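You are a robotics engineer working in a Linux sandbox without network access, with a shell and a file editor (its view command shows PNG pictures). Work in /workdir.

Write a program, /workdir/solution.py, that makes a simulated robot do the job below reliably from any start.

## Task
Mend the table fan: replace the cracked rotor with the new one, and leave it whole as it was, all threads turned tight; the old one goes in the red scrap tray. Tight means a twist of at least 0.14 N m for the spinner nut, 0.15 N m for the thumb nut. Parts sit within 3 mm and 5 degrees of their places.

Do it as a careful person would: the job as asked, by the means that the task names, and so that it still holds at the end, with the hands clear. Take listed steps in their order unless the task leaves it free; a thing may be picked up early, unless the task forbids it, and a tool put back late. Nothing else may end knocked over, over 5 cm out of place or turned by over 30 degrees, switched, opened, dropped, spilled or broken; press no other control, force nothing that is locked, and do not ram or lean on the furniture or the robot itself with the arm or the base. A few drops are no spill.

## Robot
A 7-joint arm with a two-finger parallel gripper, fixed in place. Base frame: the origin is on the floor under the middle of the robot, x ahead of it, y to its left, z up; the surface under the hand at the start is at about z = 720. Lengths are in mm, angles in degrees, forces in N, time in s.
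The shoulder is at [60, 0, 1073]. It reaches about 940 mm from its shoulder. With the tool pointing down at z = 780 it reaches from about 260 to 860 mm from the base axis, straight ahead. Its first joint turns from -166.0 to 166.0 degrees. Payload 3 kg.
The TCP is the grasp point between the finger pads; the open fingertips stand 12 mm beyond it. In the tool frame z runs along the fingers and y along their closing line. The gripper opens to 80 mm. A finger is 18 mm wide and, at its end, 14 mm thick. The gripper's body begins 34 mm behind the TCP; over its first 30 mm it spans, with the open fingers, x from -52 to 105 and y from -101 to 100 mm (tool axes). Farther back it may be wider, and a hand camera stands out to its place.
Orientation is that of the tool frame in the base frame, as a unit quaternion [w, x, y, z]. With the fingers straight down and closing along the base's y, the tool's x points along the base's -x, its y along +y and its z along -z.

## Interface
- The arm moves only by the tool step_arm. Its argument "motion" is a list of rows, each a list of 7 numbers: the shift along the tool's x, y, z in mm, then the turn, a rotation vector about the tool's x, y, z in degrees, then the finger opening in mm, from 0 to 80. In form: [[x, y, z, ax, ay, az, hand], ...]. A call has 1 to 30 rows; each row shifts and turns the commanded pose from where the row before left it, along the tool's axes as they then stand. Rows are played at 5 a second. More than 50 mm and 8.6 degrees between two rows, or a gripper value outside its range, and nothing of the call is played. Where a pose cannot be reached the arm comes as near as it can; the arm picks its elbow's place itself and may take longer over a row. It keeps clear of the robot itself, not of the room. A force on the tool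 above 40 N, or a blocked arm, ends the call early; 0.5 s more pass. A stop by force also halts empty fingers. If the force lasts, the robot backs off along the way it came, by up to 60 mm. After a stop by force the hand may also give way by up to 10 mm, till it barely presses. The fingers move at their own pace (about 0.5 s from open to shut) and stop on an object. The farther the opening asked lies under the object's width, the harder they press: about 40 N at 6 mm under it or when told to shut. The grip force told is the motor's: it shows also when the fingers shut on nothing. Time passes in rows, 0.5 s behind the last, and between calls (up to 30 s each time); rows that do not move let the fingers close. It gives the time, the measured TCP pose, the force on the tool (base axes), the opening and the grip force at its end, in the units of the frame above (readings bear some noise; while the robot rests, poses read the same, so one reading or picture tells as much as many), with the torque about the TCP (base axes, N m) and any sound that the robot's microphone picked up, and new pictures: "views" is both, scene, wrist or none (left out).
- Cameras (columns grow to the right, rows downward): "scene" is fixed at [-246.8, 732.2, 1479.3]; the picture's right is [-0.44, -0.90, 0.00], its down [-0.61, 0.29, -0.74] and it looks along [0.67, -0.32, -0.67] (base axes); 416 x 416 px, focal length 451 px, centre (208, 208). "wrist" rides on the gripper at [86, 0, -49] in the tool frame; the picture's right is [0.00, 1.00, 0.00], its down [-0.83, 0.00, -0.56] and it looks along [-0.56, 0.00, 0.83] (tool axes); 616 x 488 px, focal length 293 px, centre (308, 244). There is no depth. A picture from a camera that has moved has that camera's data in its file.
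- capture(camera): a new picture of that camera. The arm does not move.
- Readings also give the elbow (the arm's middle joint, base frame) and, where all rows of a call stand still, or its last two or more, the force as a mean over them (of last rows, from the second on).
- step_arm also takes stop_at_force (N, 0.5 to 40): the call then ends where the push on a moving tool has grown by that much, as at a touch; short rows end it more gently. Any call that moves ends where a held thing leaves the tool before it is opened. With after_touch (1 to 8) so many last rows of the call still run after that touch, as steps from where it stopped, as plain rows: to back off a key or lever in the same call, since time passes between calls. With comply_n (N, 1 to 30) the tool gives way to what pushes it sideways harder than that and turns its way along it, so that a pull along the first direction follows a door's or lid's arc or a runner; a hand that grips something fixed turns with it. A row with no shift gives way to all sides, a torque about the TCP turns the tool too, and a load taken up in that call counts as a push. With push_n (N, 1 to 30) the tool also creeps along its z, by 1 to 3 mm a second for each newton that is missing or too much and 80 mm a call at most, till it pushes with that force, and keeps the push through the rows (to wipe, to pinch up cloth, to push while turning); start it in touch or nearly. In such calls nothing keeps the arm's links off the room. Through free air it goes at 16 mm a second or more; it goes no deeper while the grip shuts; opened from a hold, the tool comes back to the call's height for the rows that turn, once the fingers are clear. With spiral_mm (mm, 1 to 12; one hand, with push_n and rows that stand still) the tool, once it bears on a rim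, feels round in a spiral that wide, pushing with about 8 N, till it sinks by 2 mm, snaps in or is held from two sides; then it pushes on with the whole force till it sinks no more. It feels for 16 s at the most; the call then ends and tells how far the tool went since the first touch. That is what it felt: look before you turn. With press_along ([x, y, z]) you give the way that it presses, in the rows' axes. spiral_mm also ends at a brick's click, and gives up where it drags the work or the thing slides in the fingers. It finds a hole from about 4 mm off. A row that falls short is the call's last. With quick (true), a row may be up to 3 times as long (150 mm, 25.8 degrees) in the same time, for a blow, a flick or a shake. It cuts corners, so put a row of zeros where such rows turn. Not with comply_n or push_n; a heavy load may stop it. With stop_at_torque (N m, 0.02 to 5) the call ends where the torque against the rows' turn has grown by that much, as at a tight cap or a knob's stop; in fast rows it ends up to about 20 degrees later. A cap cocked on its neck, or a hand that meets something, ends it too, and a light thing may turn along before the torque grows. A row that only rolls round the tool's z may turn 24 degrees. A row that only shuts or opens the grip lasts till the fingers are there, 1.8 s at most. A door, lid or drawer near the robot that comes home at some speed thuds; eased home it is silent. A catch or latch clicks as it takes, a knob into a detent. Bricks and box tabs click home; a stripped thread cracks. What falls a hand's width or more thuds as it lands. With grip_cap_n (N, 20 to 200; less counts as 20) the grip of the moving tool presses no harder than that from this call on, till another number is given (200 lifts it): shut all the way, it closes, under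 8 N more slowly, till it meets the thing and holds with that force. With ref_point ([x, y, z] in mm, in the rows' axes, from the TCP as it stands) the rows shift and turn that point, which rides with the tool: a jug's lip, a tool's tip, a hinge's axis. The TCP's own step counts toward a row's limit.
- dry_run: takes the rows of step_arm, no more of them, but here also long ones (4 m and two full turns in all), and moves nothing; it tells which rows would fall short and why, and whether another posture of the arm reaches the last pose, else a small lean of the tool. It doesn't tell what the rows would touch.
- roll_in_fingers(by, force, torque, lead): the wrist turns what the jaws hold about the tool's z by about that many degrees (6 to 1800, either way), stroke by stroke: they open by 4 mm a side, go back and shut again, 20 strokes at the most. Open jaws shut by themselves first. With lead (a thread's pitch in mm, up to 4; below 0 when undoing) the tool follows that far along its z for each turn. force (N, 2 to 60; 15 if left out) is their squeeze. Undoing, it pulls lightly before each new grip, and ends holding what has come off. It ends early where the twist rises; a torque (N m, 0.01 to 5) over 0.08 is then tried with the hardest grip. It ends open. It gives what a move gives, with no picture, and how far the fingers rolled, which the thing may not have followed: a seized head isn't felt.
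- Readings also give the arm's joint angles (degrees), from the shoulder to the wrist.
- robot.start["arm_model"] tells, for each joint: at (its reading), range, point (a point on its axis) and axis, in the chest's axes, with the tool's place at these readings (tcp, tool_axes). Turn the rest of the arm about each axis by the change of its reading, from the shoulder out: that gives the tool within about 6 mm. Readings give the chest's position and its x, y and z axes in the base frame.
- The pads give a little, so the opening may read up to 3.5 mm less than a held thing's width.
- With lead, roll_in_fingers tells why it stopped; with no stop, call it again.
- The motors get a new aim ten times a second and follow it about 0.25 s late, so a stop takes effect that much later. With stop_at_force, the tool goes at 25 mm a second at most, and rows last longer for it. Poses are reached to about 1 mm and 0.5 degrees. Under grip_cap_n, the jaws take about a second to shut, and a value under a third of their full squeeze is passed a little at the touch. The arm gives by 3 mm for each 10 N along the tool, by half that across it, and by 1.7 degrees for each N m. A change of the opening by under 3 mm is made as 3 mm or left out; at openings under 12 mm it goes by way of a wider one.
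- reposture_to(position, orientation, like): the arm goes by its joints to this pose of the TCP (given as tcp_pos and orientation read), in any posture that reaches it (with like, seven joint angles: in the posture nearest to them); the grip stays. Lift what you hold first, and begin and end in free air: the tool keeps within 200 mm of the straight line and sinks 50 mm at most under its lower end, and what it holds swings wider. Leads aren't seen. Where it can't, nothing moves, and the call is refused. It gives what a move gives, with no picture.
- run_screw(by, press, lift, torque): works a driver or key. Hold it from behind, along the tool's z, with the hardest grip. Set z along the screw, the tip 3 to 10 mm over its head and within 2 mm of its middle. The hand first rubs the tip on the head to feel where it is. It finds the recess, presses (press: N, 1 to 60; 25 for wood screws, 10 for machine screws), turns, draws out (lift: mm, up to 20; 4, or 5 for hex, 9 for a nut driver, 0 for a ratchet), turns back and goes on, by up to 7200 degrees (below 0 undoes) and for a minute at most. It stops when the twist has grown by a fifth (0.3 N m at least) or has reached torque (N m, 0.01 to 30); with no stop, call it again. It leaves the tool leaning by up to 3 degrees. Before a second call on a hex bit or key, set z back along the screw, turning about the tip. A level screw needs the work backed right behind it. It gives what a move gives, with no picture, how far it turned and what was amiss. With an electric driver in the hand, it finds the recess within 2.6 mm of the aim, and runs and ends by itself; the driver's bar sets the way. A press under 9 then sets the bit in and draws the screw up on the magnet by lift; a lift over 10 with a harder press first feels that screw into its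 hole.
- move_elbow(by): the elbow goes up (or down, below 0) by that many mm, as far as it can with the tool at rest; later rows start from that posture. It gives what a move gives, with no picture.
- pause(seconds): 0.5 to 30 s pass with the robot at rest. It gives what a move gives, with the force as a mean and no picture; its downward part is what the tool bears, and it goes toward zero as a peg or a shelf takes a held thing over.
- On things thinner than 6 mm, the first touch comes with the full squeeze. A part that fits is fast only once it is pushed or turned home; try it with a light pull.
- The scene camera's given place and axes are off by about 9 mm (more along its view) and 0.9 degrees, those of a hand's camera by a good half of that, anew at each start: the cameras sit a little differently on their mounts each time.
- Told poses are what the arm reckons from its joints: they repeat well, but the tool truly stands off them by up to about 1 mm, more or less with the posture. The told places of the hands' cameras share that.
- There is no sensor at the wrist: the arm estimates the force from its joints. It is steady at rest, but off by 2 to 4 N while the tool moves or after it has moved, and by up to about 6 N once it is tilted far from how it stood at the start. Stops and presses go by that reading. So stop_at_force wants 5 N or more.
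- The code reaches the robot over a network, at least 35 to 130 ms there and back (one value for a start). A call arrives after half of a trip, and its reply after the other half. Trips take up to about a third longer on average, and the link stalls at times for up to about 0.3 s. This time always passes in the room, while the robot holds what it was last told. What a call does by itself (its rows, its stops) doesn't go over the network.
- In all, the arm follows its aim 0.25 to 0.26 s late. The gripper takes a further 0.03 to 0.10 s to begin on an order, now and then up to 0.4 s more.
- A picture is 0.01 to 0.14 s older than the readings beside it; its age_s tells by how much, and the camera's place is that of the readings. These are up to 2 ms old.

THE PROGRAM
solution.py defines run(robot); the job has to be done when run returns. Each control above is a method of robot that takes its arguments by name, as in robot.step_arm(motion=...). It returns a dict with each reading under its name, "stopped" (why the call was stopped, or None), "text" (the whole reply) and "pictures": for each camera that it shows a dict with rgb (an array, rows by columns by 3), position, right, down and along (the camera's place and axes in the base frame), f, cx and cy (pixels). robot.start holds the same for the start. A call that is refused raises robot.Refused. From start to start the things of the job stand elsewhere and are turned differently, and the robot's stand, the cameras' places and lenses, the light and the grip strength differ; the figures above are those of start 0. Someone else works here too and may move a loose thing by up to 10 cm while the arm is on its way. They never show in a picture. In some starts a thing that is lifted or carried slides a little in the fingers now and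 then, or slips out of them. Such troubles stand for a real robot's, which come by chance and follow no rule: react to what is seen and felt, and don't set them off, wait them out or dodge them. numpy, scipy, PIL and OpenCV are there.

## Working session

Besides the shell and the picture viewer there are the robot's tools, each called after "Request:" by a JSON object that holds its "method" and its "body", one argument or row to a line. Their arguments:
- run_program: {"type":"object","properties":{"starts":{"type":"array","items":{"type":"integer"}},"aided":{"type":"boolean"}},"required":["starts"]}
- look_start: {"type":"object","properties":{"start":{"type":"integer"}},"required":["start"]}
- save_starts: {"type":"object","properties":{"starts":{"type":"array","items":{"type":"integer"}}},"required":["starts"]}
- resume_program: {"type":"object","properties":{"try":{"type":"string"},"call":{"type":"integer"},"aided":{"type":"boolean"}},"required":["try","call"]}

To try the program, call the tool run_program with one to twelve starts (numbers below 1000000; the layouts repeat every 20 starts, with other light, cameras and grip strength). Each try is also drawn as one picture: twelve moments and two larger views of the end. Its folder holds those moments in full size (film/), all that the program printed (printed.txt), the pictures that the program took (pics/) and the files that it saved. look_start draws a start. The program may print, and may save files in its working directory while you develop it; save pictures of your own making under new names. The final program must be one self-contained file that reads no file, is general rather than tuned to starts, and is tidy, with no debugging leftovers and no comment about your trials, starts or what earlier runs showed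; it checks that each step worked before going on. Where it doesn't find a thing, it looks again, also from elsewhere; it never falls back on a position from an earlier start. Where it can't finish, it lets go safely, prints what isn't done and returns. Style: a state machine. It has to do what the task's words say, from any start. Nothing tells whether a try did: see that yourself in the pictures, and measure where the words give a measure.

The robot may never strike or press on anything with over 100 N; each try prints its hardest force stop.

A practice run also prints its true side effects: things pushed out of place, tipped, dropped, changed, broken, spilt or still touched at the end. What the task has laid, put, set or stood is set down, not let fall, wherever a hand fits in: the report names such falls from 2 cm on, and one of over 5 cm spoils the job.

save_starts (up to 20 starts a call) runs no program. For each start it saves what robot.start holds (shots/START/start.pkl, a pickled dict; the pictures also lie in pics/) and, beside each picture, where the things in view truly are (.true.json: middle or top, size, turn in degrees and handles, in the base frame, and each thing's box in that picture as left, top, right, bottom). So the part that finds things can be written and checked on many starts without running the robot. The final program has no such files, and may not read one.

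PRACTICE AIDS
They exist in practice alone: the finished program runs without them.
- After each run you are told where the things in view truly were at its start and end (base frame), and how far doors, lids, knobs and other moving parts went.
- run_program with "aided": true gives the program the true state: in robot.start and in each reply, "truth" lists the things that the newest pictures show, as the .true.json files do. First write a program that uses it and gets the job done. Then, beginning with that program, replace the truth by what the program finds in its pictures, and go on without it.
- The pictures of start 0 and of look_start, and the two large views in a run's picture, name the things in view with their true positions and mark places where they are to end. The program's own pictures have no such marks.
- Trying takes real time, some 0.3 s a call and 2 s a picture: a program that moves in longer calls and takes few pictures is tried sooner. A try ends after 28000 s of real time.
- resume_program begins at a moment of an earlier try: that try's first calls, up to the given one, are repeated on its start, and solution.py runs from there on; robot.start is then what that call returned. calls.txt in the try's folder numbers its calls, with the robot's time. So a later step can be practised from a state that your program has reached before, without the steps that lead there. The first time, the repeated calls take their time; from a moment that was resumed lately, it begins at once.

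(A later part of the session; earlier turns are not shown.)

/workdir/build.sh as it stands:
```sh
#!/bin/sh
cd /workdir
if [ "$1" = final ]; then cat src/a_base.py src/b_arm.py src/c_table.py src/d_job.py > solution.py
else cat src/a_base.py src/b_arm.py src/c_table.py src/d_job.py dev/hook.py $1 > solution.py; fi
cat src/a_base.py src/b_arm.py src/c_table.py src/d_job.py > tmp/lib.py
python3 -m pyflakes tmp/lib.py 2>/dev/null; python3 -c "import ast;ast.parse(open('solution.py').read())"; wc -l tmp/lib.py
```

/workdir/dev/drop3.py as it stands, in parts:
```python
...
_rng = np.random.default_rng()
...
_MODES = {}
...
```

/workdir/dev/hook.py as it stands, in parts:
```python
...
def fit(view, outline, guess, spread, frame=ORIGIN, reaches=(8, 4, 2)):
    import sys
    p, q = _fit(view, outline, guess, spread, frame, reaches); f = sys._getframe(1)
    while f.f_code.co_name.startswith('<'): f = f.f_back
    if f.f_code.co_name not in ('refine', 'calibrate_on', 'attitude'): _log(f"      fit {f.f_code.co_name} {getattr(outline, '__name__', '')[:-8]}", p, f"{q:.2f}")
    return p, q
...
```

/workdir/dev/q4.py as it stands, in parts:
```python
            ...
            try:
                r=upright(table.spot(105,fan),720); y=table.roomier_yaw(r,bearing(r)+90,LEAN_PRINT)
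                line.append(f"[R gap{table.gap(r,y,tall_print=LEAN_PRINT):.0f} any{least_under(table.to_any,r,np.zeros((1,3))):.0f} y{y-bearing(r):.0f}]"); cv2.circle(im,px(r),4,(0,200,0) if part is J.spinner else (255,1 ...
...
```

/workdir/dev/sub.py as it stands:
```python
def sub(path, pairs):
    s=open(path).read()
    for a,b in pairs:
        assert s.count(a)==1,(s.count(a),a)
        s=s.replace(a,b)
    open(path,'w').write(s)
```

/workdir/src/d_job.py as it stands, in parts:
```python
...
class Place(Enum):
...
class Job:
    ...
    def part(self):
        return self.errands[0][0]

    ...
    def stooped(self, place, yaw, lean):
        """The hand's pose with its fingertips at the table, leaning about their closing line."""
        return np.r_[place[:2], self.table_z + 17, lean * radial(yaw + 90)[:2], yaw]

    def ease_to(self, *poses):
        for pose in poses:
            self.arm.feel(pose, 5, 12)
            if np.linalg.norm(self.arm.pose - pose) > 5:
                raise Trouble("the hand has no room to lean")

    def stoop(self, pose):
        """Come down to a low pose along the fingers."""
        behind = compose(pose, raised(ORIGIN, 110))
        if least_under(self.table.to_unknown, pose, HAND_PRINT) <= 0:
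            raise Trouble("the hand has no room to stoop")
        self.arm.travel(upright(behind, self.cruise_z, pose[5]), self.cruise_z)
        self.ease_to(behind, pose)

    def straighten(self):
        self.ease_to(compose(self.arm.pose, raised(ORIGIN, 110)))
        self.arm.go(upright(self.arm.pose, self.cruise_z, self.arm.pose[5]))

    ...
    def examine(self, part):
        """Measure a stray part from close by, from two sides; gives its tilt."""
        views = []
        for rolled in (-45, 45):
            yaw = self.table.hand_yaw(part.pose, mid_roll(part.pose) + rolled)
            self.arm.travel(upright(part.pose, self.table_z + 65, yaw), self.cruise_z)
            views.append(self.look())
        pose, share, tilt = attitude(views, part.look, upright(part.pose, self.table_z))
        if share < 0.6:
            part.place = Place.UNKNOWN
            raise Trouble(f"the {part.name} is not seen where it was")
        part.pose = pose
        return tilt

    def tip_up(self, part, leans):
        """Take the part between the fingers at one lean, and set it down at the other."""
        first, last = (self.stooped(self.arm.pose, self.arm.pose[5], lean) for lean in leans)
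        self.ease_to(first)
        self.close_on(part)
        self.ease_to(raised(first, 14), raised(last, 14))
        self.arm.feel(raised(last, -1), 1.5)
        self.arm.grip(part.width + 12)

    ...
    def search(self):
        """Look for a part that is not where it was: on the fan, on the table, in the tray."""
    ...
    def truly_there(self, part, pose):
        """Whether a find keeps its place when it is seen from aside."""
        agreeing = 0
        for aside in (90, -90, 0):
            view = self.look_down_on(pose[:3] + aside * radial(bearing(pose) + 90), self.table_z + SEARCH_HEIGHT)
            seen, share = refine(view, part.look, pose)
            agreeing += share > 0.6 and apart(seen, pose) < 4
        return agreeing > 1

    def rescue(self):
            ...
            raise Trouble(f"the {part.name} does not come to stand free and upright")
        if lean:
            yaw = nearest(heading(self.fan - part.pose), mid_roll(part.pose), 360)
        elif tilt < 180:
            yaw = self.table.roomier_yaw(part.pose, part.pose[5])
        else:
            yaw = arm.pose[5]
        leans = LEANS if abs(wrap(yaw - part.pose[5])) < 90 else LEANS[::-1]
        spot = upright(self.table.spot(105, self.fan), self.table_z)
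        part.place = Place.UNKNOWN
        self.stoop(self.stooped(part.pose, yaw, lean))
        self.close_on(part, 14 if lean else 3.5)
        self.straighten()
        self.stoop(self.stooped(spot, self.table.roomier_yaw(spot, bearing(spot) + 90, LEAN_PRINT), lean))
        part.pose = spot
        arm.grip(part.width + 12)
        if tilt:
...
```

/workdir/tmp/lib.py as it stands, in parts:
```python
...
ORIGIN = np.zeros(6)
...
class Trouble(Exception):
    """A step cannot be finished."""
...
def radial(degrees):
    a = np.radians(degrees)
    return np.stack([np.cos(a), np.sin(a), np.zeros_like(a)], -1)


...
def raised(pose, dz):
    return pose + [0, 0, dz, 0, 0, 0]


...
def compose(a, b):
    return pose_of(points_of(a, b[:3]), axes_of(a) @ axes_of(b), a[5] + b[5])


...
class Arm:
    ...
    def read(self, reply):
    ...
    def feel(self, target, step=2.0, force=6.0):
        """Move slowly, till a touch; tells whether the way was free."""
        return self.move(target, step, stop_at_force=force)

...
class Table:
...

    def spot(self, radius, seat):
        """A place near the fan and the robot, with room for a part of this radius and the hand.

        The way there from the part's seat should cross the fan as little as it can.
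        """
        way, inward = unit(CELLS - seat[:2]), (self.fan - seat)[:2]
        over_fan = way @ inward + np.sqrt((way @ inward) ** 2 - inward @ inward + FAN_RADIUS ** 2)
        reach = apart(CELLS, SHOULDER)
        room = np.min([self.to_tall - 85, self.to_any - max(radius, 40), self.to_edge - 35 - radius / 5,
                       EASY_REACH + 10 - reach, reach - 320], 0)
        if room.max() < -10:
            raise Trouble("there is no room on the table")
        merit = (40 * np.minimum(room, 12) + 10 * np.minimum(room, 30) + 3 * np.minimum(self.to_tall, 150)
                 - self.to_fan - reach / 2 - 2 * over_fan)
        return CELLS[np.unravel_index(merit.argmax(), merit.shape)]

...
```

```bash
cd /workdir/runs && grep -v "fit best\|attitude\|LOOK" 015_start7/log.txt | awk '/^  #(8[0-9]|9[0-9]|11[6-9]|12[0-9]|130|15[0-9]|16[0-2]|21[5-9]|22[01]) /' | cut -c1-200
```

```text
  #80 187s 5r [ 59.3 480.0 929.8   0.1  -0.2 180.0] F [-0.4 -0.2  2.2] Tz0.18 w20.5 ff40.7 T(59 480 b913 y-69 t0) 
  #81 191s 17rf [ 59.2 480.6 846.7   0.2   0.3 179.9] F [ 0.7 -0.2  2.5] Tz0.07 w20.5 ff41.4 T(59 480 b830 y-69 t0) 
  #82 196s 22rf [ 60.4 479.8 736.0  -0.0  -0.2 180.0] F [-0.4 -0.4  0.3] Tz-0.1 w20.5 ff40.8 T(60 480 b720 y-69 t0) STOP stopped in row 22: the force on the tool passed its limit at 40 N (the read
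  #83 197s 1r [ 60.4 479.8 735.9  -0.0  -0.2 180.0] F [-0.1 -1.1  0.9] Tz-0.02 w32.7 ff0.0 T(60 480 b720 y-69 t0) 
  #84 199s 4rf [ 60.3 479.9 737.8  -0.3  27.9 179.9] F [-0.4  1.5 -1.0] Tz0.03 w32.7 ff0.2 T(60 480 b720 y-69 t0) 
  #85 200s 1r [ 60.6 479.8 737.6  -0.3  27.9 179.8] F [-0.3  1.8 -0.9] Tz0.08 w20.5 ff41.3 T(60 480 b720 y-69 t0) 
  #86 201s 3rf [ 60.5 479.7 751.3   0.2  28.2 180.0] F [ 0.6  1.1 -1.4] Tz0.03 w20.5 ff41.3 T(60 480 b734 y-69 t1) 
  #87 204s 10rf [ 60.5 480.2 751.2  -0.0 -46.1 180.0] F [ 1.4 -2.3  3.6] Tz0.38 w20.5 ff41.2 T(69 480 b732 y-84 t74) 
  #88 206s 10rf [ 59.9 479.9 736.7  -0.0 -46.0 180.0] F [ 1.6 -2.6  3.5] Tz0.27 w20.5 ff41.1 T(69 480 b717 y-84 t74) 
  #89 207s 1r [ 59.9 479.9 736.8  -0.0 -46.0 180.0] F [ 1.6 -2.6  3.7] Tz0.28 w32.7 ff0.1 T(65 480 b716 y-94 t90) 
  #90 210s 10rf [ 58.9 480.1 736.1  -0.1  28.1 180.5] F [1.6 1.6 1.0] Tz0.04 w32.7 ff0.0 T(65 480 b716 y-94 t90) 
  #91 211s 1r [ 59.5 480.0 736.1  -0.1  28.1 180.4] F [1.4 1.9 1.5] Tz0.07 w20.9 ff41.5 T(65 480 b716 y-92 t90) 
  #92 212s 4rf [ 60.3 480.0 751.6   0.1  28.1 179.9] F [ 1.6 -0.6  1.5] Tz0.07 w20.9 ff41.0 T(66 480 b731 y-92 t90) 
  #93 215s 10rf [ 60.8 480.0 752.3   0.3 -46.5 180.1] F [ 1.0 -1.4  3.7] Tz0.24 w20.5 ff40.9 T(67 480 b745 y-112 t164) 
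  #94 218s 11rf [ 59.5 479.5 735.8  -0.3 -45.5 179.9] F [ 2.2 -1.6  2.3] Tz0.17 w20.5 ff41.1 T(66 479 b728 y-112 t164) 
  #95 219s 1r [ 59.1 479.7 735.9  -0.3 -45.5 179.9] F [ 1.9 -1.2  2.3] Tz0.31 w32.7 ff0.0 T(66 482 b720 y-107 t180) 
  #96 224s 23rf [-20.0 480.7 813.0  -0.3 -45.5 179.9] F [ 0.8 -1.1  2.3] Tz0.08 w32.7 ff0.0 T(66 482 b720 y-107 t180) 
  #97 226s 6r [-20.3 480.5 924.6  -0.0  -0.1 179.9] F [0.8 0.3 2.2] Tz-0.07 w32.7 ff0.1 T(66 482 b720 y-107 t180) 
  #99 228s 1r [-20.2 480.3 924.5  -0.0  -0.2 179.8] F [0.6 0.4 2.4] Tz-0.09 w28.9 ff0.0 T(66 482 b720 y-107 t180) 
  #116 262s 1r [ 65.7 482.2 737.2  -0.1   0.1  14.5] F [-0.1  0.6  1.6] Tz0.04 w20.9 ff41.1 T(66 482 b720 y-107 t180) 
  #117 268s 23rf [ 65.8 482.4 847.7  -0.0   0.1  14.5] F [1.9 0.6 0.2] Tz-0.11 w20.9 ff40.8 T(66 483 b831 y-107 t180) 
  #118 269s 2r [ 64.8 482.2 924.3   0.1  -0.5  14.6] F [0.9 0.6 1.9] Tz0.08 w20.9 ff41.3 T(65 482 b907 y-107 t179) 
  #119 274s 21r [ 60.5 480.5 924.0   0.0   0.0 180.1] F [1.7 0.4 1.2] Tz-0.04 w20.9 ff40.4 T(60 480 b907 y59 t180) 
  #120 277s 16rf [ 60.9 480.5 847.5   0.0   0.0 179.9] F [0.6 0.3 1.8] Tz0.09 w20.9 ff41.0 T(60 480 b830 y59 t180) 
  #121 282s 23rf [ 60.3 480.2 737.1   0.0   0.0 179.9] F [-1.2 -0.7 -1.1] Tz0.02 w20.9 ff40.7 T(60 480 b720 y59 t180) 
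  #122 284s 1r [ 60.4 480.2 737.1   0.0   0.0 179.9] F [-1.2 -0.8 -1.0] Tz0.03 w33.1 ff0.1  
  #123 285s 4rf [ 59.6 479.7 737.2   0.1  27.8 180.1] F [-0.6  0.6  0.0] Tz0.05 w33.1 ff0.1  
  #124 286s 1r [ 59.9 479.7 737.2   0.1  27.9 180.1] F [-1.1  0.5 -0.1] Tz0.05 w21.3 ff41.5 T(60 480 b720 y59 t180) 
  #125 287s 3rf [ 60.6 480.8 750.6  -0.2  28.4 180.0] F [-0.7  0.2 -0.7] Tz-0.03 w21.3 ff40.9 T(61 481 b734 y59 t179) 
  #126 290s 10rf [ 60.7 479.4 753.1  -0.4 -46.2 179.4] F [ 1.6 -1.6  0.5] Tz0.14 w21.3 ff41.0 T(69 479 b733 y80 t106) 
  #127 293s 12rf [ 60.8 480.5 735.3  -0.0 -46.2 180.0] F [ 3.0 -0.2  2.4] Tz0.2 w21.3 ff41.2 T(69 480 b716 y81 t106) 
  #128 294s 1r [ 60.8 480.4 735.2  -0.0 -46.2 180.0] F [ 3.2 -0.6  2.0] Tz0.22 w33.1 ff0.0 T(67 482 b716 y90 t90) 
  #129 299s 23rf [-19.4 480.8 812.1   0.1 -46.2 180.0] F [ 1.4 -1.5  2.3] Tz0.12 w33.1 ff0.2 T(67 482 b716 y90 t90) 
  #130 301s 6r [-18.4 481.5 923.7  -0.3   0.1 180.0] F [ 0.0 -0.8  0.5] Tz-0.06 w33.1 ff0.0 T(67 482 b716 y90 t90) 
  #150 343s 2r [ 66.8 481.4 924.2  -0.1   0.0  -1.7] F [-0.4  0.5  0.7] Tz0.13 w20.5 ff41.3 T(67 481 b903 y89 t90) 
  #151 348s 23r [ 60.0 480.9 924.4  -0.3   0.1 180.0] F [ 0.2 -0.7  0.6] Tz0.14 w20.5 ff41.5 T(60 481 b903 y-89 t90) 
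  #152 352s 16rf [ 59.7 480.7 848.0   0.0   0.0 179.9] F [ 0.3 -0.9  0.7] Tz0.05 w20.5 ff41.1 T(59 480 b827 y-89 t90) 
  #153 357s 23rf [ 59.8 480.9 737.4   0.1  -0.0 179.9] F [-0.5 -1.0  0.5] Tz-0.16 w20.5 ff40.7 T(60 481 b716 y-89 t90) 
  #154 358s 1r [ 59.9 480.8 737.4   0.1  -0.0 179.9] F [-0.4 -1.1  0.5] Tz-0.16 w32.7 ff0.1 T(59 481 b716 y-89 t90) 
  #155 360s 6rf [ 60.3 480.4 737.6  -0.2 -46.0 180.1] F [-0.1 -2.3  2.6] Tz0.32 w32.7 ff0.1 T(59 481 b716 y-89 t90) 
  #156 362s 1r [ 60.0 480.4 737.5   0.3 -46.2 180.1] F [-0.5 -2.2  2.0] Tz0.29 w20.9 ff41.1 T(59 480 b716 y-90 t90) 
  #157 363s 3rf [ 59.8 480.6 751.4  -0.6 -45.9 179.8] F [ 0.0 -3.2  2.2] Tz0.31 w20.9 ff40.9 T(59 480 b729 y-90 t90) 
  #158 365s 10rf [ 59.9 481.0 751.5  -0.1  27.9 180.4] F [-1.1  3.2  1.1] Tz0.11 w20.9 ff41.2 T(53 481 b739 y-68 t16) 
  #159 368s 11rf [ 59.5 480.9 736.7   0.0  27.9 179.9] F [-0.2  1.9  0.8] Tz0.03 w20.9 ff41.4 T(53 481 b724 y-68 t16) 
  #160 369s 1r [ 59.6 481.0 736.7   0.0  27.9 179.9] F [-0.2  1.9  0.8] Tz0.02 w32.7 ff0.0 T(74 484 b716 y-75 t90) 
  #161 374s 23rf [108.5 480.7 832.7  -0.3  28.7 180.8] F [-6.9  5.7 -5.3] Tz0.45 w32.7 ff0.0 T(74 484 b716 y-75 t90) 
  #162 376s 4r [110.6 479.8 925.9   0.2  -0.8 179.7] F [-1.0 -0.3  1.6] Tz-0.1 w32.7 ff0.0 T(74 484 b716 y-75 t90) 
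  #215 498s 16rf [ 59.7 480.8 847.5   0.1   0.3 180.1] F [-1.1  0.2  1.0] Tz0.14 w20.5 ff41.1 T(60 481 b826 y-92 t90) 
  #216 504s 23rf [ 59.5 480.4 737.1  -0.1  -0.1 180.1] F [-1.0  0.3  2.3] Tz0.04 w20.5 ff41.1 T(60 480 b716 y-91 t90) 
  #217 504s 1r [ 59.5 480.3 737.0  -0.1  -0.1 180.1] F [-1.0  0.6  0.0] Tz0.05 w32.7 ff0.0 T(60 480 b716 y-91 t90) 
  #218 506s 4rf [ 59.1 480.7 737.3   0.2  27.8 180.5] F [-1.4  1.0  0.3] Tz0.04 w32.7 ff0.1 T(60 480 b716 y-91 t90) 
  #219 507s 1r [ 59.5 480.8 737.3  -0.2  27.9 180.4] F [-0.9  1.4  0.4] Tz0.08 w20.9 ff41.0 T(60 481 b716 y-91 t90) 
  #220 508s 3rf [ 59.4 480.2 751.3   0.1  28.2 180.0] F [-0.8  2.5 -1.1] Tz0.05 w20.9 ff41.1 T(60 480 b730 y-92 t91) 
  #221 510s 10rf [ 59.9 480.2 751.2   0.2   4.8 179.9] F [-0.2 -1.1 -0.1] Tz0.04 w20.9 ff40.6 T(63 480 b728 y-82 t67) 
```

```bash
cd /workdir && python3 - <<'EOF'
import sys; sys.path.insert(0,'dev')
from sub import sub
sub('src/c_table.py',[("def spot(self, radius, seat):","def spot(self, radius, seat, arm_room=150):"),
("3 * np.minimum(self.to_tall, 150)","3 * np.minimum(self.to_tall, arm_room)"),
("""        merit = (40 * np.minimum(room, 12) + 10 * np.minimum(room, 30) + 3 * np.minimum(self.to_tall, arm_room)
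                 - self.to_fan - reach / 2 - 2 * over_fan)""","""        merit = (40 * np.minimum(room, 12) + 10 * np.minimum(room, 30) + 3 * np.minimum(self.to_tall, arm_room)
                 - self.to_fan - reach / 2 - 2 * over_fan)""")])
sub('src/d_job.py',[("""        self.ease_to(behind, pose)

    def straighten(self):
        self.ease_to(compose(self.arm.pose, raised(ORIGIN, 110)))
""","""        self.ease_to(behind, compose(pose, raised(ORIGIN, 6)))
        self.arm.feel(pose, 1.5)

    def straighten(self):
        self.arm.feel(compose(self.arm.pose, raised(ORIGIN, 110)), 5, 12)
"""),
("""        if share < 0.6:
            part.place = Place.UNKNOWN
            raise Trouble(f"the {part.name} is not seen where it was")
        part.pose = pose
        return tilt
""","""        if share < 0.72:
            part.place = Place.UNKNOWN
            self.blocked.append((part.pose, 10))
            raise Trouble(f"the {part.name} is not seen where it was")
        part.pose = pose
        return tilt
"""),
('''        """Take the part between the fingers at one lean, and set it down at the other."""
        first, last = (self.stooped(self.arm.pose, self.arm.pose[5], lean) for lean in leans)
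''','''        """Take the part between the fingertips at one lean, and set it down at the other."""
        yaw = self.arm.pose[5]
        place = self.arm.pose[:3] + 4 * np.sign(leans[0]) * radial(yaw)
        first, last = (self.stooped(place, yaw, lean) for lean in leans)
'''),
("self.table.spot(105, self.fan)","self.table.spot(105, self.fan, arm_room=300)"),
("agreeing += share > 0.6 and","agreeing += share > 0.65 and")])
sub('dev/drop3.py',[("self.table.spot(105, self.fan)","self.table.spot(105, self.fan, 300)")])
sub('dev/hook.py',[("while f.f_code.co_name.startswith('<'): f = f.f_back","while f.f_code.co_name.startswith('<') or f.f_code.co_name == 'best': f = f.f_back")])
EOF
cat > dev/drop3s.py <<'EOF'
def _setup(self):
    self.errands = self.errands[:5] + [(self.spinner, Place.FAN)]
    _MODES[self.spinner] = [[1, 2, 'near'], [2, 1, 'near']][_rng.integers(2)]
EOF
cat > dev/names.py <<'EOF'
import ast,sys,builtins,symtable,re
src=open(sys.argv[1]).read(); top=symtable.symtable(src,'x','exec'); G={s.get_name() for s in top.get_symbols() if s.is_assigned() or s.is_imported() or s.is_namespace()}
def walk(t):
    for s in t.get_symbols():
        if s.is_global() and s.is_referenced() and s.get_name() not in G and not hasattr(builtins,s.get_name()): print('undefined',s.get_name(),'in',t.get_name())
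        if t.get_type()=='function' and s.is_local() and not s.is_referenced() and not s.is_parameter() and not s.get_name().startswith('_') and not any(s.get_name() in [x.get_name() for x in c.get_symbols()] for c in t.get_children()): print('unused local',s.get_name(),'in',t.get_name())
    for c in t.get_children(): walk(c)
walk(top)
tree=ast.parse(src); defs=G|{n.name for n in ast.walk(tree) if isinstance(n,ast.FunctionDef)}
for g in sorted(defs):
    if len(re.findall(r'\b'+g+r'\b',src,re.I))<2: print('unused',g)
attrs={n.attr for n in ast.walk(tree) if isinstance(n,ast.Attribute) and isinstance(n.ctx,ast.Store)}|defs
for n in ast.walk(tree):
    if isinstance(n,ast.Attribute) and ast.unparse(n.value) in('self','self.arm','arm','self.table','view','part','self.part') and n.attr not in attrs and not re.search(r'^    '+n.attr+':',src,re.M): print('attr?',n.attr,n.lineno)
print('longest line',max(map(len,src.split('\n'))))
EOF
sed -i 's#python3 -m pyflakes tmp/lib.py 2>/dev/null;#python3 dev/names.py tmp/lib.py;#' build.sh; ./build.sh "dev/drop3.py dev/drop3s.py"; cd dev; sed -i 's/table.spot(105,fan)/table.spot(105,fan,300)/' q4.py; python3 q4.py | grep -o '^[0-9]* \|\[R[^]]*\]' | tr '\n' ' ' | sed 's/\] \([0-9]\)/]\n\1/g'
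```

```text
unused local middle in flanks
unused local half in flanks
unused local z70 in grille_outline
unused local z in lug_outline
unused local v in genexpr
unused local reach in fit
unused local placed in costs
unused local reach in calibrate
unused local spread in locate_on_fan
longest line 120
1617 tmp/lib.py
0  [R gap128 any136 y90] [R gap60 any106 y-90]
1  [R gap79 any125 y90] [R gap66 any110 y90]
2  [R gap83 any117 y90] [R none]
3  [R gap122 any136 y90] [R none]
4  [R gap123 any135 y90] [R gap106 any118 y90]
5  [R gap109 any136 y90] [R gap67 any111 y90]
6  [R gap122 any173 y90] [R gap60 any106 y90]
7  [R gap95 any137 y-90] [R gap102 any121 y90]
8  [R gap103 any137 y-90] [R gap81 any120 y90]
9  [R gap120 any149 y-90] [R gap86 any113 y90]
10  [R gap103 any136 y90] [R gap99 any107 y90]
11  [R gap122 any139 y-90] [R gap84 any126 y90]
12  [R gap101 any126 y90] [R gap92 any118 y90]
13  [R gap115 any138 y90] [R gap89 any130 y90]
14  [R gap88 any119 y90] [R gap88 any119 y90]
15  [R gap123 any136 y90] [R gap68 any114 y-90]
16  [R gap113 any136 y90] [R gap80 any115 y90]
17  [R gap100 any123 y90] [R gap88 any116 y90]
18  [R gap111 any136 y90] [R gap63 any107 y-90]
19  [R gap121 any177 y90] [R gap101 any121 y-90] 
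```

```bash
cd /workdir && sed -i "/unused local/d" dev/names.py && ./build.sh "dev/drop3.py dev/drop3s.py"
```

```text
longest line 120
1617 tmp/lib.py
```

Request:
{"method": "run_program", "body": {
  "starts": [6,7,10,12,14,18],
  "aided": true
}}

```text
start 6: the program ran to its end; ended at 986 s after 443 calls; force stops 0; side effects: fan spinner is still touched; picture: runs/016_start6/film.png
truly, at the start (base frame, mm): new rotor middle [377.0, 619.0, 739.0], turned 19.0 degrees; front grille middle [493.0, 379.0, 875.0], turned -45.0 degrees; spinner nut middle [484.0, 371.0, 856.0], turned -45.0 degrees; thumb nut middle [565.0, 452.0, 867.0], turned -45.0 degrees; thumb nut middle [374.0, 401.0, 867.0], turned -45.0 degrees; thumb nut middle [514.0, 261.0, 867.0], turned -45.0 degrees; cracked rotor middle [489.0, 373.0, 827.0], turned -45.0 degrees; fan scrap top [727.0, 155.0, 724.0], turned -75.0 degrees; teal table fan middle [493.0, 380.0, 794.0], turned -45.0 degrees
truly, at the end (base frame, mm): new rotor middle [377.0, 619.0, 739.0], turned 19.0 degrees; front grille middle [159.0, 564.0, 740.0], turned -45.0 degrees; spinner nut middle [483.0, 371.0, 863.0], turned 71.0 degrees; thumb nut middle [255.0, 720.0, 728.0], turned -132.0 degrees; thumb nut middle [250.0, 409.0, 728.0], turned 12.0 degrees; thumb nut middle [545.0, 130.0, 728.0], turned -111.0 degrees; cracked rotor middle [487.0, 372.0, 827.0], turned -45.0 degrees; fan scrap top [727.0, 155.0, 724.0], turned -75.0 degrees; teal table fan middle [491.0, 380.0, 794.0], turned -45.0 degrees; leaflet middle [709.0, 621.0, 853.0], turned -46.0 degrees; red scrap tray middle [727.0, 155.0, 737.0], turned -75.0 degrees
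INJECT 2 spinner nut #243 570s
INJECT 1 spinner nut #259 602s
INJECT near spinner nut #269 622s
   search #272 166s ASTRAY [766.4 -55.2] [([765.0, -55.0, 729.0], 180, 512)]
   examine 180 [764.5 -54.5 720.2   0.0   0.0   0.0] [([765.0, -55.0, 729.0], 180, 512)]
   rescue #344 -> SEARCH UNKNOWN
   search #371 16s ASTRAY [759.9 -83.4] [([760.0, -84.0, 736.0], 86, 533)]
   examine 90 [760.7 -83.2 719.6   0.0   0.0  88.8] [([760.0, -84.0, 736.0], 86, 533)]
   rescue #380 -> SEARCH UNKNOWN
   search #407 14s ASTRAY [765.3 -83.7] [([766.0, -84.0, 729.0], 0, 537)]
   examine 0 [766.2 -83.8 719.4   0.0   0.0   0.0] [([766.0, -84.0, 729.0], 0, 537)]
   rescue #416 -> CHOOSE TABLE
RECOVERED spinner nut 973s

start 7: the program ran to its end; ended at 907 s after 413 calls; force stops 0; side effects: fan spinner is still touched; picture: runs/016_start7/film.png
truly, at the start (base frame, mm): new rotor middle [56.0, 686.0, 739.0], turned -171.0 degrees; front grille middle [316.0, 415.0, 875.0], turned -45.0 degrees; spinner nut middle [308.0, 407.0, 856.0], turned -45.0 degrees; thumb nut middle [388.0, 487.0, 867.0], turned -45.0 degrees; thumb nut middle [197.0, 436.0, 867.0], turned -45.0 degrees; thumb nut middle [337.0, 296.0, 867.0], turned -45.0 degrees; cracked rotor middle [312.0, 408.0, 827.0], turned -45.0 degrees; fan scrap top [494.0, 199.0, 724.0], turned -28.0 degrees; teal table fan middle [316.0, 415.0, 794.0], turned -45.0 degrees; red scrap tray middle [494.0, 199.0, 737.0], turned -28.0 degrees; leaflet middle [554.0, 614.0, 853.0], turned -45.0 degrees
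truly, at the end (base frame, mm): new rotor middle [56.0, 686.0, 739.0], turned -171.0 degrees; front grille middle [751.0, 134.0, 740.0], turned -35.0 degrees; spinner nut middle [307.0, 407.0, 863.0], turned 177.0 degrees; thumb nut middle [210.0, 645.0, 728.0], turned -147.0 degrees; thumb nut middle [40.0, 495.0, 728.0], turned -128.0 degrees; thumb nut middle [555.0, -19.0, 728.0], turned -98.0 degrees; cracked rotor middle [311.0, 408.0, 827.0], turned -45.0 degrees; teal table fan middle [315.0, 415.0, 794.0], turned -44.0 degrees; red scrap tray middle [494.0, 199.0, 737.0], turned -28.0 degrees; leaflet middle [554.0, 614.0, 853.0], turned -45.0 degrees
INJECT 2 spinner nut #247 574s
INJECT 1 spinner nut #263 605s
INJECT near spinner nut #273 625s
   search #277 71s ASTRAY [-181.2  702.9] [([-181.0, 701.0, 729.0], 180, 569)]
   examine 180 [-180.7  701.1  720.5    0.0    0.0    0.0] [([-181.0, 701.0, 729.0], 180, 569)]
   rescue #305 -> SEARCH UNKNOWN
   search #332 17s ASTRAY [-152.9  698.2] [([-154.0, 698.0, 736.0], 86, 545)]
   examine 90 [-153.0  698.7  720.1    0.0    0.0   13.3] [([-154.0, 698.0, 736.0], 86, 545)]
   rescue #341 -> SEARCH UNKNOWN
   search #368 14s ASTRAY [-152.4  692.6] [([-153.0, 693.0, 729.0], 0, 541)]
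   examine 0 [-153.0  693.2  719.5    0.0    0.0    0.0] [([-153.0, 693.0, 729.0], 0, 541)]
   rescue #377 -> CHOOSE TABLE
RECOVERED spinner nut 885s

start 10: the program ran to its end; ended at 1393 s after 656 calls; force stops 0; side effects: fan spinner is still touched; picture: runs/016_start10/film.png
truly, at the start (base frame, mm): new rotor middle [142.0, 575.0, 739.0], turned 137.0 degrees; front grille middle [386.0, 415.0, 875.0], turned -45.0 degrees; spinner nut middle [378.0, 407.0, 856.0], turned -45.0 degrees; thumb nut middle [459.0, 487.0, 867.0], turned -45.0 degrees; thumb nut middle [268.0, 436.0, 867.0], turned -45.0 degrees; thumb nut middle [408.0, 296.0, 867.0], turned -45.0 degrees; cracked rotor middle [383.0, 408.0, 827.0], turned -45.0 degrees; fan scrap top [658.0, 204.0, 724.0], turned -47.0 degrees; teal table fan middle [387.0, 415.0, 794.0], turned -45.0 degrees
truly, at the end (base frame, mm): new rotor middle [142.0, 575.0, 739.0], turned 137.0 degrees; front grille middle [-47.0, 704.0, 740.0], turned -47.0 degrees; spinner nut middle [379.0, 407.0, 863.0], turned -29.0 degrees; thumb nut middle [466.0, 140.0, 728.0], turned -98.0 degrees; cracked rotor middle [383.0, 408.0, 827.0], turned -45.0 degrees; fan scrap top [658.0, 204.0, 724.0], turned -47.0 degrees; teal table fan middle [388.0, 415.0, 794.0], turned -45.0 degrees; leaflet middle [558.0, 714.0, 853.0], turned -46.0 degrees; red scrap tray middle [658.0, 204.0, 737.0], turned -47.0 degrees
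INJECT 2 spinner nut #246 571s
   lies [([660.0, -67.0, 729.0], 180, 551)]
   search #267 14s ASTRAY [661.1 -67.5] [([660.0, -67.0, 729.0], 180, 551)]
   examine 180 [660.3 -66.8 720.7   0.0   0.0   0.0] [([660.0, -67.0, 729.0], 180, 551)]
   rescue #276 -> SEARCH UNKNOWN
   search #303 15s ASTRAY [658.2 -63.0] [([659.0, -64.0, 736.0], 86, 548)]
   examine 90 [659.2 -62.5 720.2   0.0   0.0  86.6] [([659.0, -64.0, 736.0], 86, 548)]
   rescue #312 -> SEARCH UNKNOWN
   search #339 15s ASTRAY [657.3 -66.6] [([659.0, -67.0, 729.0], 0, 551)]
   examine 0 [658.1 -66.9 719.8   0.0   0.0   0.0] [([659.0, -67.0, 729.0], 0, 551)]
   rescue #348 -> CHOOSE TABLE
INJECT 1 spinner nut #366 810s
   lies [([662.0, -66.0, 736.0], 86, 551)]
   search #381 14s ASTRAY [661.2 -65.9] [([662.0, -66.0, 736.0], 86, 551)]
   examine 90 [661.6 -68.7 719.7   0.0   0.0  86.0] [([662.0, -66.0, 736.0], 86, 551)]
   rescue #390 -> SEARCH UNKNOWN
   search #417 16s ASTRAY [663.0 -55.2] [([662.0, -56.0, 729.0], 180, 543)]
   examine 180 [661.8 -55.4 720.6   0.0   0.0   0.0] [([662.0, -56.0, 729.0], 180, 543)]
   rescue #426 -> SEARCH UNKNOWN
   search #453 15s ASTRAY [659.6 -62.1] [([660.0, -63.0, 736.0], 86, 548)]
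   examine 90 [659.6 -62.0 720.5   0.0   0.0  83.7] [([660.0, -63.0, 736.0], 86, 548)]
   rescue #462 -> SEARCH UNKNOWN
   search #488 15s ASTRAY [657.6 -61.6] [([659.0, -62.0, 729.0], 0, 546)]
   examine 0 [658.7 -62.0 719.7   0.0   0.0   0.0] [([659.0, -62.0, 729.0], 0, 546)]
   rescue #497 -> CHOOSE TABLE
INJECT near spinner nut #515 1110s
   search #518 14s ASTRAY [265.2 506.6] [([265.0, 505.0, 729.0], 180, 150)]
   rescue #527 -> SEARCH UNKNOWN
   search #541 15s ASTRAY [660.5 -60.0] [([660.0, -60.0, 729.0], 180, 545)]
   examine 180 [659.7 -59.7 720.4   0.0   0.0   0.0] [([660.0, -60.0, 729.0], 180, 545)]
   rescue #550 -> SEARCH UNKNOWN
   search #576 17s ASTRAY [662.3 -63.8] [([663.0, -65.0, 736.0], 90, 551)]
   examine 90 [662.9 -63.9 720.4   0.0   0.0  87.3] [([663.0, -65.0, 736.0], 90, 551)]
   rescue #585 -> SEARCH UNKNOWN
   search #612 14s ASTRAY [657.1 -65.3] [([658.0, -66.0, 729.0], 0, 549)]
   examine 0 [658.1 -65.8 719.4   0.0   0.0   0.0] [([658.0, -66.0, 729.0], 0, 549)]
   rescue #621 -> CHOOSE TABLE
RECOVERED spinner nut 1372s

start 12: the program ran to its end; ended at 892 s after 393 calls; force stops 0; side effects: none; picture: runs/016_start12/film.png
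truly, at the start (base frame, mm): new rotor middle [212.0, 678.0, 739.0], turned -39.0 degrees; front grille middle [422.0, 521.0, 875.0], turned -45.0 degrees; spinner nut middle [414.0, 513.0, 856.0], turned -45.0 degrees; thumb nut middle [494.0, 593.0, 867.0], turned -45.0 degrees; thumb nut middle [304.0, 542.0, 867.0], turned -45.0 degrees; thumb nut middle [443.0, 403.0, 867.0], turned -45.0 degrees; cracked rotor middle [418.0, 514.0, 827.0], turned -45.0 degrees; fan scrap top [654.0, 349.0, 724.0], turned -27.0 degrees
truly, at the end (base frame, mm): new rotor middle [212.0, 678.0, 739.0], turned -39.0 degrees; front grille middle [704.0, 73.0, 740.0], turned -44.0 degrees; spinner nut middle [-40.0, 769.0, 729.0], turned 50.0 degrees; thumb nut middle [490.0, 239.0, 728.0], turned -69.0 degrees; thumb nut middle [50.0, 695.0, 728.0], turned -92.0 degrees; thumb nut middle [545.0, 200.0, 728.0], turned -144.0 degrees; cracked rotor middle [416.0, 513.0, 827.0], turned -44.0 degrees; fan scrap top [654.0, 349.0, 724.0], turned -27.0 degrees
INJECT 1 spinner nut #250 596s
   lies [([-65.0, 761.0, 729.0], 180, 538)]
   search #266 14s ASTRAY [-65.2 762.8] [([-65.0, 761.0, 729.0], 180, 538)]
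   examine 180 [-65.2 761.0 720.5   0.0   0.0   0.0] [([-65.0, 761.0, 729.0], 180, 538)]
#295 rescue: the hand has no room to lean
   search #298 15s ASTRAY [-40.4 771.5] [([-40.0, 770.0, 729.0], 180, 520)]
   examine 180 [-39.9 769.8 720.3   0.0   0.0   0.0] [([-40.0, 770.0, 729.0], 180, 520)]
#326 rescue: the hand has no room to lean
   search #329 15s ASTRAY [-41.9 771.0] [([-42.0, 770.0, 729.0], 180, 522)]
   examine 180 [-41.7 769.5 720.4   0.0   0.0   0.0] [([-42.0, 770.0, 729.0], 180, 522)]
#358 rescue: the hand has no room to lean
   search #361 15s ASTRAY [-40.2 770.9] [([-40.0, 770.0, 729.0], 180, 520)]
   examine 180 [-40.1 769.5 720.3   0.0   0.0   0.0] [([-40.0, 770.0, 729.0], 180, 520)]
#389 rescue: the hand has no room to lean
Stopped, because the hand has no room to lean. Not done:
- the spinner nut is still to go to the fan

start 14: the program ran to its end; ended at 1074 s after 442 calls; force stops 0; side effects: none; picture: runs/016_start14/film.png
truly, at the start (base frame, mm): new rotor middle [106.0, 613.0, 739.0], turned 74.0 degrees; front grille middle [386.0, 415.0, 875.0], turned -45.0 degrees; spinner nut middle [378.0, 407.0, 856.0], turned -45.0 degrees; thumb nut middle [459.0, 487.0, 867.0], turned -45.0 degrees; thumb nut middle [268.0, 436.0, 867.0], turned -45.0 degrees; thumb nut middle [408.0, 296.0, 867.0], turned -45.0 degrees; cracked rotor middle [383.0, 408.0, 827.0], turned -45.0 degrees; fan scrap top [582.0, 165.0, 724.0], turned -34.0 degrees; red scrap tray middle [582.0, 165.0, 737.0], turned -34.0 degrees; teal table fan middle [387.0, 415.0, 794.0], turned -45.0 degrees
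truly, at the end (base frame, mm): new rotor middle [106.0, 613.0, 739.0], turned 74.0 degrees; front grille middle [709.0, 398.0, 740.0], turned -45.0 degrees; thumb nut middle [261.0, 631.0, 731.0], turned 162.0 degrees; thumb nut middle [140.0, 455.0, 728.0], turned 67.0 degrees; thumb nut middle [655.0, -45.0, 728.0], turned -99.0 degrees; cracked rotor middle [381.0, 407.0, 827.0], turned -45.0 degrees
#161 set_down: the part has slipped out of the fingers
   search #164 14s ASTRAY [261.3 630.1] [([261.0, 631.0, 731.0], 90, 254), ([140.0, 455.0, 728.0], 0, 241), ([655.0, -45.0, 728.0], 0, 529)]
INJECT 1 spinner nut #248 594s
   lies [([-97.0, 689.0, 729.0], 180, 552)]
   search #263 16s ASTRAY [-97.2 690.1] [([-97.0, 689.0, 729.0], 180, 552)]
#279 rescue: the spinner nut is not seen where it was
   search #282 17s ASTRAY [-39.9 621.5] [([-39.0, 622.0, 729.0], 180, 469)]
   examine 180 [-39.0 621.9 720.6   0.0   0.0   0.0] [([-39.0, 622.0, 729.0], 180, 469)]
   rescue #291 -> SEARCH UNKNOWN
   search #319 15s ASTRAY [817.4 102.7] [([817.0, 104.0, 736.0], 86, 534)]
#335 rescue: the spinner nut is not seen where it was
#388 search: the spinner nut is not in sight
#440 search: the spinner nut is not in sight
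Stopped, because the spinner nut is not in sight. Not done:
- the spinner nut is still to go to the fan

start 18: the program ran to its end; ended at 923 s after 411 calls; force stops 0; side effects: none; picture: runs/016_start18/film.png
truly, at the start (base frame, mm): new rotor middle [196.0, 574.0, 739.0], turned -158.0 degrees; front grille middle [386.0, 415.0, 875.0], turned -45.0 degrees; spinner nut middle [378.0, 407.0, 856.0], turned -45.0 degrees; thumb nut middle [459.0, 487.0, 867.0], turned -45.0 degrees; thumb nut middle [268.0, 436.0, 867.0], turned -45.0 degrees; thumb nut middle [408.0, 296.0, 867.0], turned -45.0 degrees; cracked rotor middle [383.0, 408.0, 827.0], turned -45.0 degrees; fan scrap top [611.0, 146.0, 724.0], turned -23.0 degrees; red scrap tray middle [611.0, 146.0, 737.0], turned -23.0 degrees
truly, at the end (base frame, mm): new rotor middle [196.0, 574.0, 739.0], turned -158.0 degrees; front grille middle [-16.0, 669.0, 740.0], turned -44.0 degrees; spinner nut middle [830.0, 99.0, 729.0], turned 151.0 degrees; thumb nut middle [735.0, 289.0, 728.0], turned -122.0 degrees; thumb nut middle [141.0, 444.0, 728.0], turned 122.0 degrees; thumb nut middle [430.0, 171.0, 728.0], turned -107.0 degrees; cracked rotor middle [381.0, 407.0, 827.0], turned -45.0 degrees; fan scrap top [611.0, 146.0, 724.0], turned -23.0 degrees; red scrap tray middle [611.0, 146.0, 737.0], turned -23.0 degrees
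INJECT 1 spinner nut #249 581s
INJECT 2 spinner nut #259 606s
   lies [([827.0, 105.0, 729.0], 180, 542)]
   search #282 16s ASTRAY [828.9 106.5] [([827.0, 105.0, 729.0], 180, 542)]
   examine 180 [827.4 105.4 721.2   0.0   0.0   0.0] [([827.0, 105.0, 729.0], 180, 542)]
#311 rescue: the hand has no room to lean
   search #314 14s ASTRAY [832.1  99.9] [([829.0, 99.0, 729.0], 180, 547)]
   examine 180 [830.0  99.7 721.1   0.0   0.0   0.0] [([829.0, 99.0, 729.0], 180, 547)]
#343 rescue: the hand has no room to lean
   search #346 14s ASTRAY [831.9  99.6] [([830.0, 98.0, 729.0], 180, 549)]
   examine 180 [830.2  99.1 721.3   0.0   0.0   0.0] [([830.0, 98.0, 729.0], 180, 549)]
#375 rescue: the hand has no room to lean
   search #378 14s ASTRAY [832.9  98.9] [([830.0, 97.0, 729.0], 180, 549)]
   examine 180 [830.8  98.5 721.0   0.0   0.0   0.0] [([830.0, 97.0, 729.0], 180, 549)]
#407 rescue: the hand has no room to lean
Stopped, because the hand has no room to lean. Not done:
- the spinner nut is still to go to the fan
```

```bash
cd /workdir/runs && for s in 6 7 18; do echo == $s; awk '/^PUT_ON/{p++} p==1||p==2' 016_start$s/log.txt | grep -v "fit \|attitude" | cut -c1-230 | head -26; done; echo == 14; awk '/^  #31[0-9] /,/^  #340 /' 016_start14/log.txt | grep -v "fit " | cut -c1-200
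```

```text
== 6
PUT_ON #434 rt3130 spinner nut HAND > FAN
  #435 976s 12r [480.3 370.5 928.6  -0.1   0.2 206.5] F [ 0.7 -0.5  1.7] Tz0.05 w30.9 ff28.8 T(481 370 b913 y72 t0) 
  #436 977s 1r [482.4 371.6 930.3  -0.0   0.1 206.3] F [ 1.7  0.1 -0.1] Tz-0.06 w30.9 ff29.4 T(483 371 b914 y72 t0) 
  #437 978s LOOK141 [482.0 371.5 930.0  -0.1   0.2 206.3] F [ 1.4 -0.5  0.0] Tz-0.08 w30.9 ff29.3 T(482 371 b914 y72 t0) 
  #438 980s 11rf [481.9 372.0 879.6   0.4  -0.0 206.5] F [ 2.2 -0.6  0.4] Tz0.15 w30.9 ff29.4 T(482 372 b864 y72 t0) 
  #439 981s LOOK142 [481.8 372.0 879.4   0.4  -0.0 206.5] F [ 2.0 -0.7  0.3] Tz0.15 w30.9 ff29.4 T(482 372 b864 y72 t0) 
  #440 982s 1rf [482.7 371.2 879.4   0.4  -0.0 206.5] F [ 0.4 -0.3  0.3] Tz0.13 w30.9 ff29.2 T(483 371 b864 y72 t0) 
  #441 983s LOOK143 [482.6 371.3 879.4   0.4  -0.0 206.5] F [ 0.6 -0.5  0.3] Tz0.13 w30.9 ff29.3 T(483 371 b864 y72 t0) 
  #442 985s 8rf [482.4 371.7 869.6   0.1   0.6 206.0] F [1.3 0.5 0.5] Tz0.29 w30.9 ff28.6 T(483 371 b854 y71 t0) STOP stopped in row 7: the force on the tool changed by as much as was asked; th
  #443 986s LOOK144 [482.4 371.7 869.6   0.1   0.6 206.0] F [1.0 0.7 0.7] Tz0.29 w30.9 ff28.9 T(483 371 b854 y71 t0) 
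== 7
PUT_ON #395 rt2993 spinner nut HAND > FAN
  #396 888s 13r [305.9 404.0 931.4   0.2   0.1 223.6] F [0.1 1.3 2.1] Tz0.09 w30.8 ff41.1 T(306 404 b914 y177 t0) 
  #397 889s 1r [305.6 406.9 931.0  -0.3   0.2 223.6] F [0.1 0.8 1.7] Tz-0.08 w30.8 ff41.1 T(306 407 b914 y177 t0) 
  #398 890s LOOK122 [305.6 407.0 931.1  -0.3   0.2 223.6] F [0.2 0.9 1.7] Tz-0.08 w30.8 ff40.8 T(306 407 b914 y177 t0) 
  #399 893s 11rf [307.8 406.7 880.7  -0.3   0.2 223.6] F [ 1.3  0.1 -0.1] Tz0.04 w30.8 ff40.7 T(308 407 b863 y177 t0) 
  #400 894s LOOK123 [307.8 406.6 880.8  -0.3   0.2 223.6] F [ 1.4  0.0 -0.1] Tz0.04 w30.8 ff41.5 T(308 407 b863 y177 t0) 
  #401 895s 1rf [306.8 406.7 880.9   0.0  -0.4 224.0] F [ 0.4  0.7 -0.2] Tz0.04 w30.8 ff40.7 T(307 407 b863 y178 t1) 
  #402 896s LOOK124 [306.7 406.7 880.8   0.0  -0.4 224.0] F [ 0.3  0.6 -0.2] Tz0.04 w30.8 ff40.5 T(307 407 b863 y178 t1) 
  #403 896s 1rf [307.3 405.8 880.7  -0.3   0.2 223.6] F [ 0.4 -0.4  0.4] Tz0.07 w30.8 ff41.4 T(308 406 b863 y177 t0) 
  #404 897s LOOK125 [307.3 405.9 880.7  -0.3   0.2 223.6] F [ 0.5 -0.4  0.4] Tz0.09 w30.8 ff41.0 T(307 406 b863 y177 t0) 
  #405 898s 1rf [306.7 407.2 880.7   0.1  -0.1 223.6] F [-0.6  0.4  0.2] Tz-0.04 w30.8 ff41.9 T(307 408 b863 y177 t0) 
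  #406 899s LOOK126 [306.7 407.1 880.7   0.1   0.0 223.6] F [-0.7  0.3  0.3] Tz-0.04 w30.8 ff40.9 T(307 407 b863 y177 t0) 
  #407 900s 1rf [307.4 405.8 880.6  -0.3   0.2 224.0] F [-1.5  0.9  0.1] Tz0.07 w30.8 ff41.2 T(307 406 b863 y178 t0) 
  #408 901s LOOK127 [307.5 405.8 880.7  -0.3   0.2 224.0] F [-1.5  0.8  0.0] Tz0.06 w30.8 ff41.3 T(307 406 b863 y178 t0) 
  #409 902s 1rf [308.0 406.9 880.6  -0.0  -0.3 223.6] F [-1.5 -0.4 -0.2] Tz-0.01 w30.8 ff41.2 T(308 407 b863 y177 t0) 
  #410 903s LOOK128 [307.6 406.8 880.8  -0.2  -0.2 223.7] F [-1.8 -0.9 -0.5] Tz0.0 w30.8 ff41.4 T(308 407 b863 y177 t0) 
  #411 904s 1rf [307.5 406.8 880.8  -0.2  -0.2 223.7] F [-1.7 -0.8 -0.5] Tz-0.01 w30.8 ff41.1 T(308 407 b863 y177 t0) 
  #412 906s 8rf [306.9 406.6 871.1   0.0   0.3 223.5] F [-1.6 -0.5  0.5] Tz0.16 w30.8 ff41.3 T(307 407 b854 y177 t0) STOP stopped in row 8: the force on the tool changed by as much as was asked; th
  #413 907s LOOK129 [306.9 406.6 871.1   0.0   0.3 223.5] F [-1.8 -0.3  0.4] Tz0.16 w30.8 ff41.1 T(307 407 b854 y177 t0) 
== 18
== 14
  #310 727s 5rf [814.9  99.9 738.2   0.1  -0.1  97.5] F [0.7 2.2 2.0] Tz0.09 w30.8 ff37.5 T(815 98 b720 y-18 t180) 
  #311 728s 1r [814.9  99.9 738.3   0.1  -0.1  97.5] F [0.6 2.2 2.2] Tz0.09 w42.7 ff0.0 T(815 98 b720 y-18 t180) 
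  #312 730s 6rf [813.9 103.8 737.5 -45.8  -5.8  97.1] F [2.4 2.8 2.2] Tz-0.1 w42.7 ff0.1 T(815 98 b720 y-18 t180) 
  #313 732s 1r [814.0 103.7 737.5 -45.8  -5.8  97.1] F [2.4 2.8 2.1] Tz-0.1 w30.4 ff39.1 T(815 98 b720 y-18 t180) 
  #314 733s 3rf [814.7 104.6 751.9 -45.7  -6.1  97.7] F [0.9 2.5 3.1] Tz-0.16 w30.4 ff38.9 T(815 99 b734 y-18 t180) 
  #315 736s 10rf [815.0 103.6 752.2  27.8   4.0  97.8] F [ 1.2 -1.3 -2.1] Tz0.22 w30.4 ff39.1 T(814 110 b722 y0 t106) 
  #316 738s 11rf [814.3 103.5 742.8  27.7   4.1  97.6] F [ 0.8  0.8 -0.3] Tz0.07 w30.4 ff39.0 T(813 110 b713 y0 t106) STOP stopped in row 9: the force on the tool changed by as much as was asked; th
  #317 739s 1r [814.3 103.5 742.7  27.7   4.1  97.6] F [ 1.0  0.9 -0.6] Tz0.07 w42.7 ff0.0 T(817 104 b713 y10 t86) 
  #318 744s 22rf [821.8  52.2 840.5  27.7   3.9  97.8] F [ 2.6 -2.1 -2.7] Tz0.22 w42.7 ff0.0 T(817 104 b713 y10 t86) 
  #319 746s 4r [821.1  52.6 924.3   0.3  -0.1  97.5] F [2.3 0.5 1.1] Tz-0.11 w42.7 ff0.1 T(817 104 b713 y10 t86) 
SEARCH #319 rt2622 spinner nut UNKNOWN > FAN
  #320 747s 3r [ 820.7   52.3 1020.1    0.2   -0.1   97.5] F [ 1.9 -0.9 -0.7] Tz0.11 w59.5 ff0.0 T(817 104 b713 y10 t86) 
  #321 750s 12r [ 764.1   94.0 1020.1   -0.3   -0.1    7.6] F [-0.7 -0.3 -0.5] Tz-0.04 w59.5 ff0.0 T(817 104 b713 y10 t86) 
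  #322 751s LOOK104 [ 763.9   93.9 1019.9   -0.2   -0.1    7.7] F [0.4 0.1 0.7] Tz-0.06 w59.5 ff0.1 T(817 104 b713 y10 t86) 
      attitude [817.4 102.7 720.6   0.0   0.0 275.9] 1.00 90
  #323 754s 2r [ 748.1  176.8 1021.1   -0.0    0.1   14.3] F [0.1 0.5 1.5] Tz0.07 w59.5 ff0.0 T(817 104 b713 y10 t86) 
  #324 754s LOOK105 [ 748.6  176.8 1020.9    0.1    0.2   14.3] F [-1.0  0.3  0.9] Tz0.06 w59.5 ff0.1 T(817 104 b713 y10 t86) 
      attitude [817.5 100.3 720.6   0.0   0.0  97.8] 1.00 90
  #325 757s 4r [ 769.8   12.4 1020.3    0.0   -0.2    1.1] F [ 2.8 -0.7 -0.3] Tz0.03 w59.5 ff0.0 T(817 104 b713 y10 t86) 
  #326 758s LOOK106 [ 769.6   12.6 1020.2   -0.2   -0.2    1.3] F [ 2.7 -0.4 -0.5] Tz0.03 w59.5 ff0.2 T(817 104 b713 y10 t86) 
      attitude [817.4 103.3 720.6   0.0   0.0 278.2] 0.98 90
  #327 760s 2r [ 764.1   94.8 1020.9    0.1    0.1    7.3] F [2.0 0.3 2.0] Tz0.15 w59.5 ff0.1 T(817 104 b713 y10 t86) 
  #328 761s LOOK107 [ 764.2   95.2 1021.0    0.3    0.1    7.3] F [ 0.5 -0.2  1.8] Tz0.11 w59.5 ff0.1 T(817 104 b713 y10 t86) 
      attitude [817.4 102.9 720.6   0.0   0.0 276.9] 1.00 90
CHOOSE #328 rt2662 spinner nut ASTRAY > FAN
RESCUE #328 rt2662 spinner nut ASTRAY > FAN
  #329 763s 3r [817.1 102.1 924.3  -0.1  -0.0   7.8] F [-0.8  1.7 -0.7] Tz0.01 w48.6 ff0.0 T(817 104 b713 y10 t86) 
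  #330 765s 4r [817.5 103.0 785.6  -0.1  -0.0   7.9] F [0.7 1.9 1.9] Tz-0.12 w48.6 ff0.0 T(817 104 b713 y10 t86) 
  #331 766s LOOK108 [817.6 102.9 786.1  -0.1  -0.1   7.9] F [0.5 1.6 1.9] Tz-0.1 w48.6 ff0.1 T(817 104 b713 y10 t86) 
  #332 767s 4r [817.3 103.1 924.2  -0.1  -0.0   7.8] F [0.2 1.2 1.1] Tz0.02 w48.6 ff0.0 T(817 104 b713 y10 t86) 
  #333 770s 12r [818.0 103.0 924.9  -0.0   0.2  97.7] F [ 1.0 -0.2  1.0] Tz-0.02 w48.6 ff0.0 T(817 104 b713 y10 t86) 
  #334 772s 4r [818.0 102.3 785.6   0.0  -0.3  97.7] F [ 0.0 -1.4 -0.2] Tz0.15 w48.6 ff0.0 T(817 104 b713 y10 t86) 
  #335 773s LOOK109 [818.1 102.8 785.4   0.0  -0.3  97.7] F [ 0.5 -0.5 -1.0] Tz0.12 w48.6 ff0.0 T(817 104 b713 y10 t86) 
      attitude [817.5 101.0 720.2   0.0   0.0  95.8] 0.72 90
!! rescue: Trouble the spinner nut is not seen where it was
BACK_OFF #335 rt2690 spinner nut UNKNOWN > FAN
  #336 775s 1r [818.1 102.8 785.4   0.0  -0.3  97.7] F [ 0.6 -0.6 -0.9] Tz0.13 w38.5 ff0.0 T(817 104 b713 y10 t86) 
  #337 777s 5rf [817.6 103.0 810.7   0.0  -0.3  97.7] F [ 2.8  0.6 -1.5] Tz-0.03 w38.5 ff0.1 T(817 104 b713 y10 t86) 
  #338 778s 3r [817.4 102.2 924.1   0.0  -0.2  97.7] F [ 3.1  1.9 -1.0] Tz-0.07 w38.5 ff0.1 T(817 104 b713 y10 t86) 
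CHOOSE #338 rt2701 spinner nut UNKNOWN > FAN
SEARCH #338 rt2701 spinner nut UNKNOWN > FAN
  #339 779s 3r [ 817.6  102.5 1021.0    0.2   -0.3   97.7] F [ 1.7  0.6 -0.2] Tz0.15 w59.5 ff0.2 T(817 104 b713 y10 t86) 
  #340 782s 12r [ 764.1   95.0 1021.3    0.0    0.0    7.3] F [ 0.6 -0.5 -0.3] Tz0.08 w59.5 ff0.0 T(817 104 b713 y10 t86) 
```

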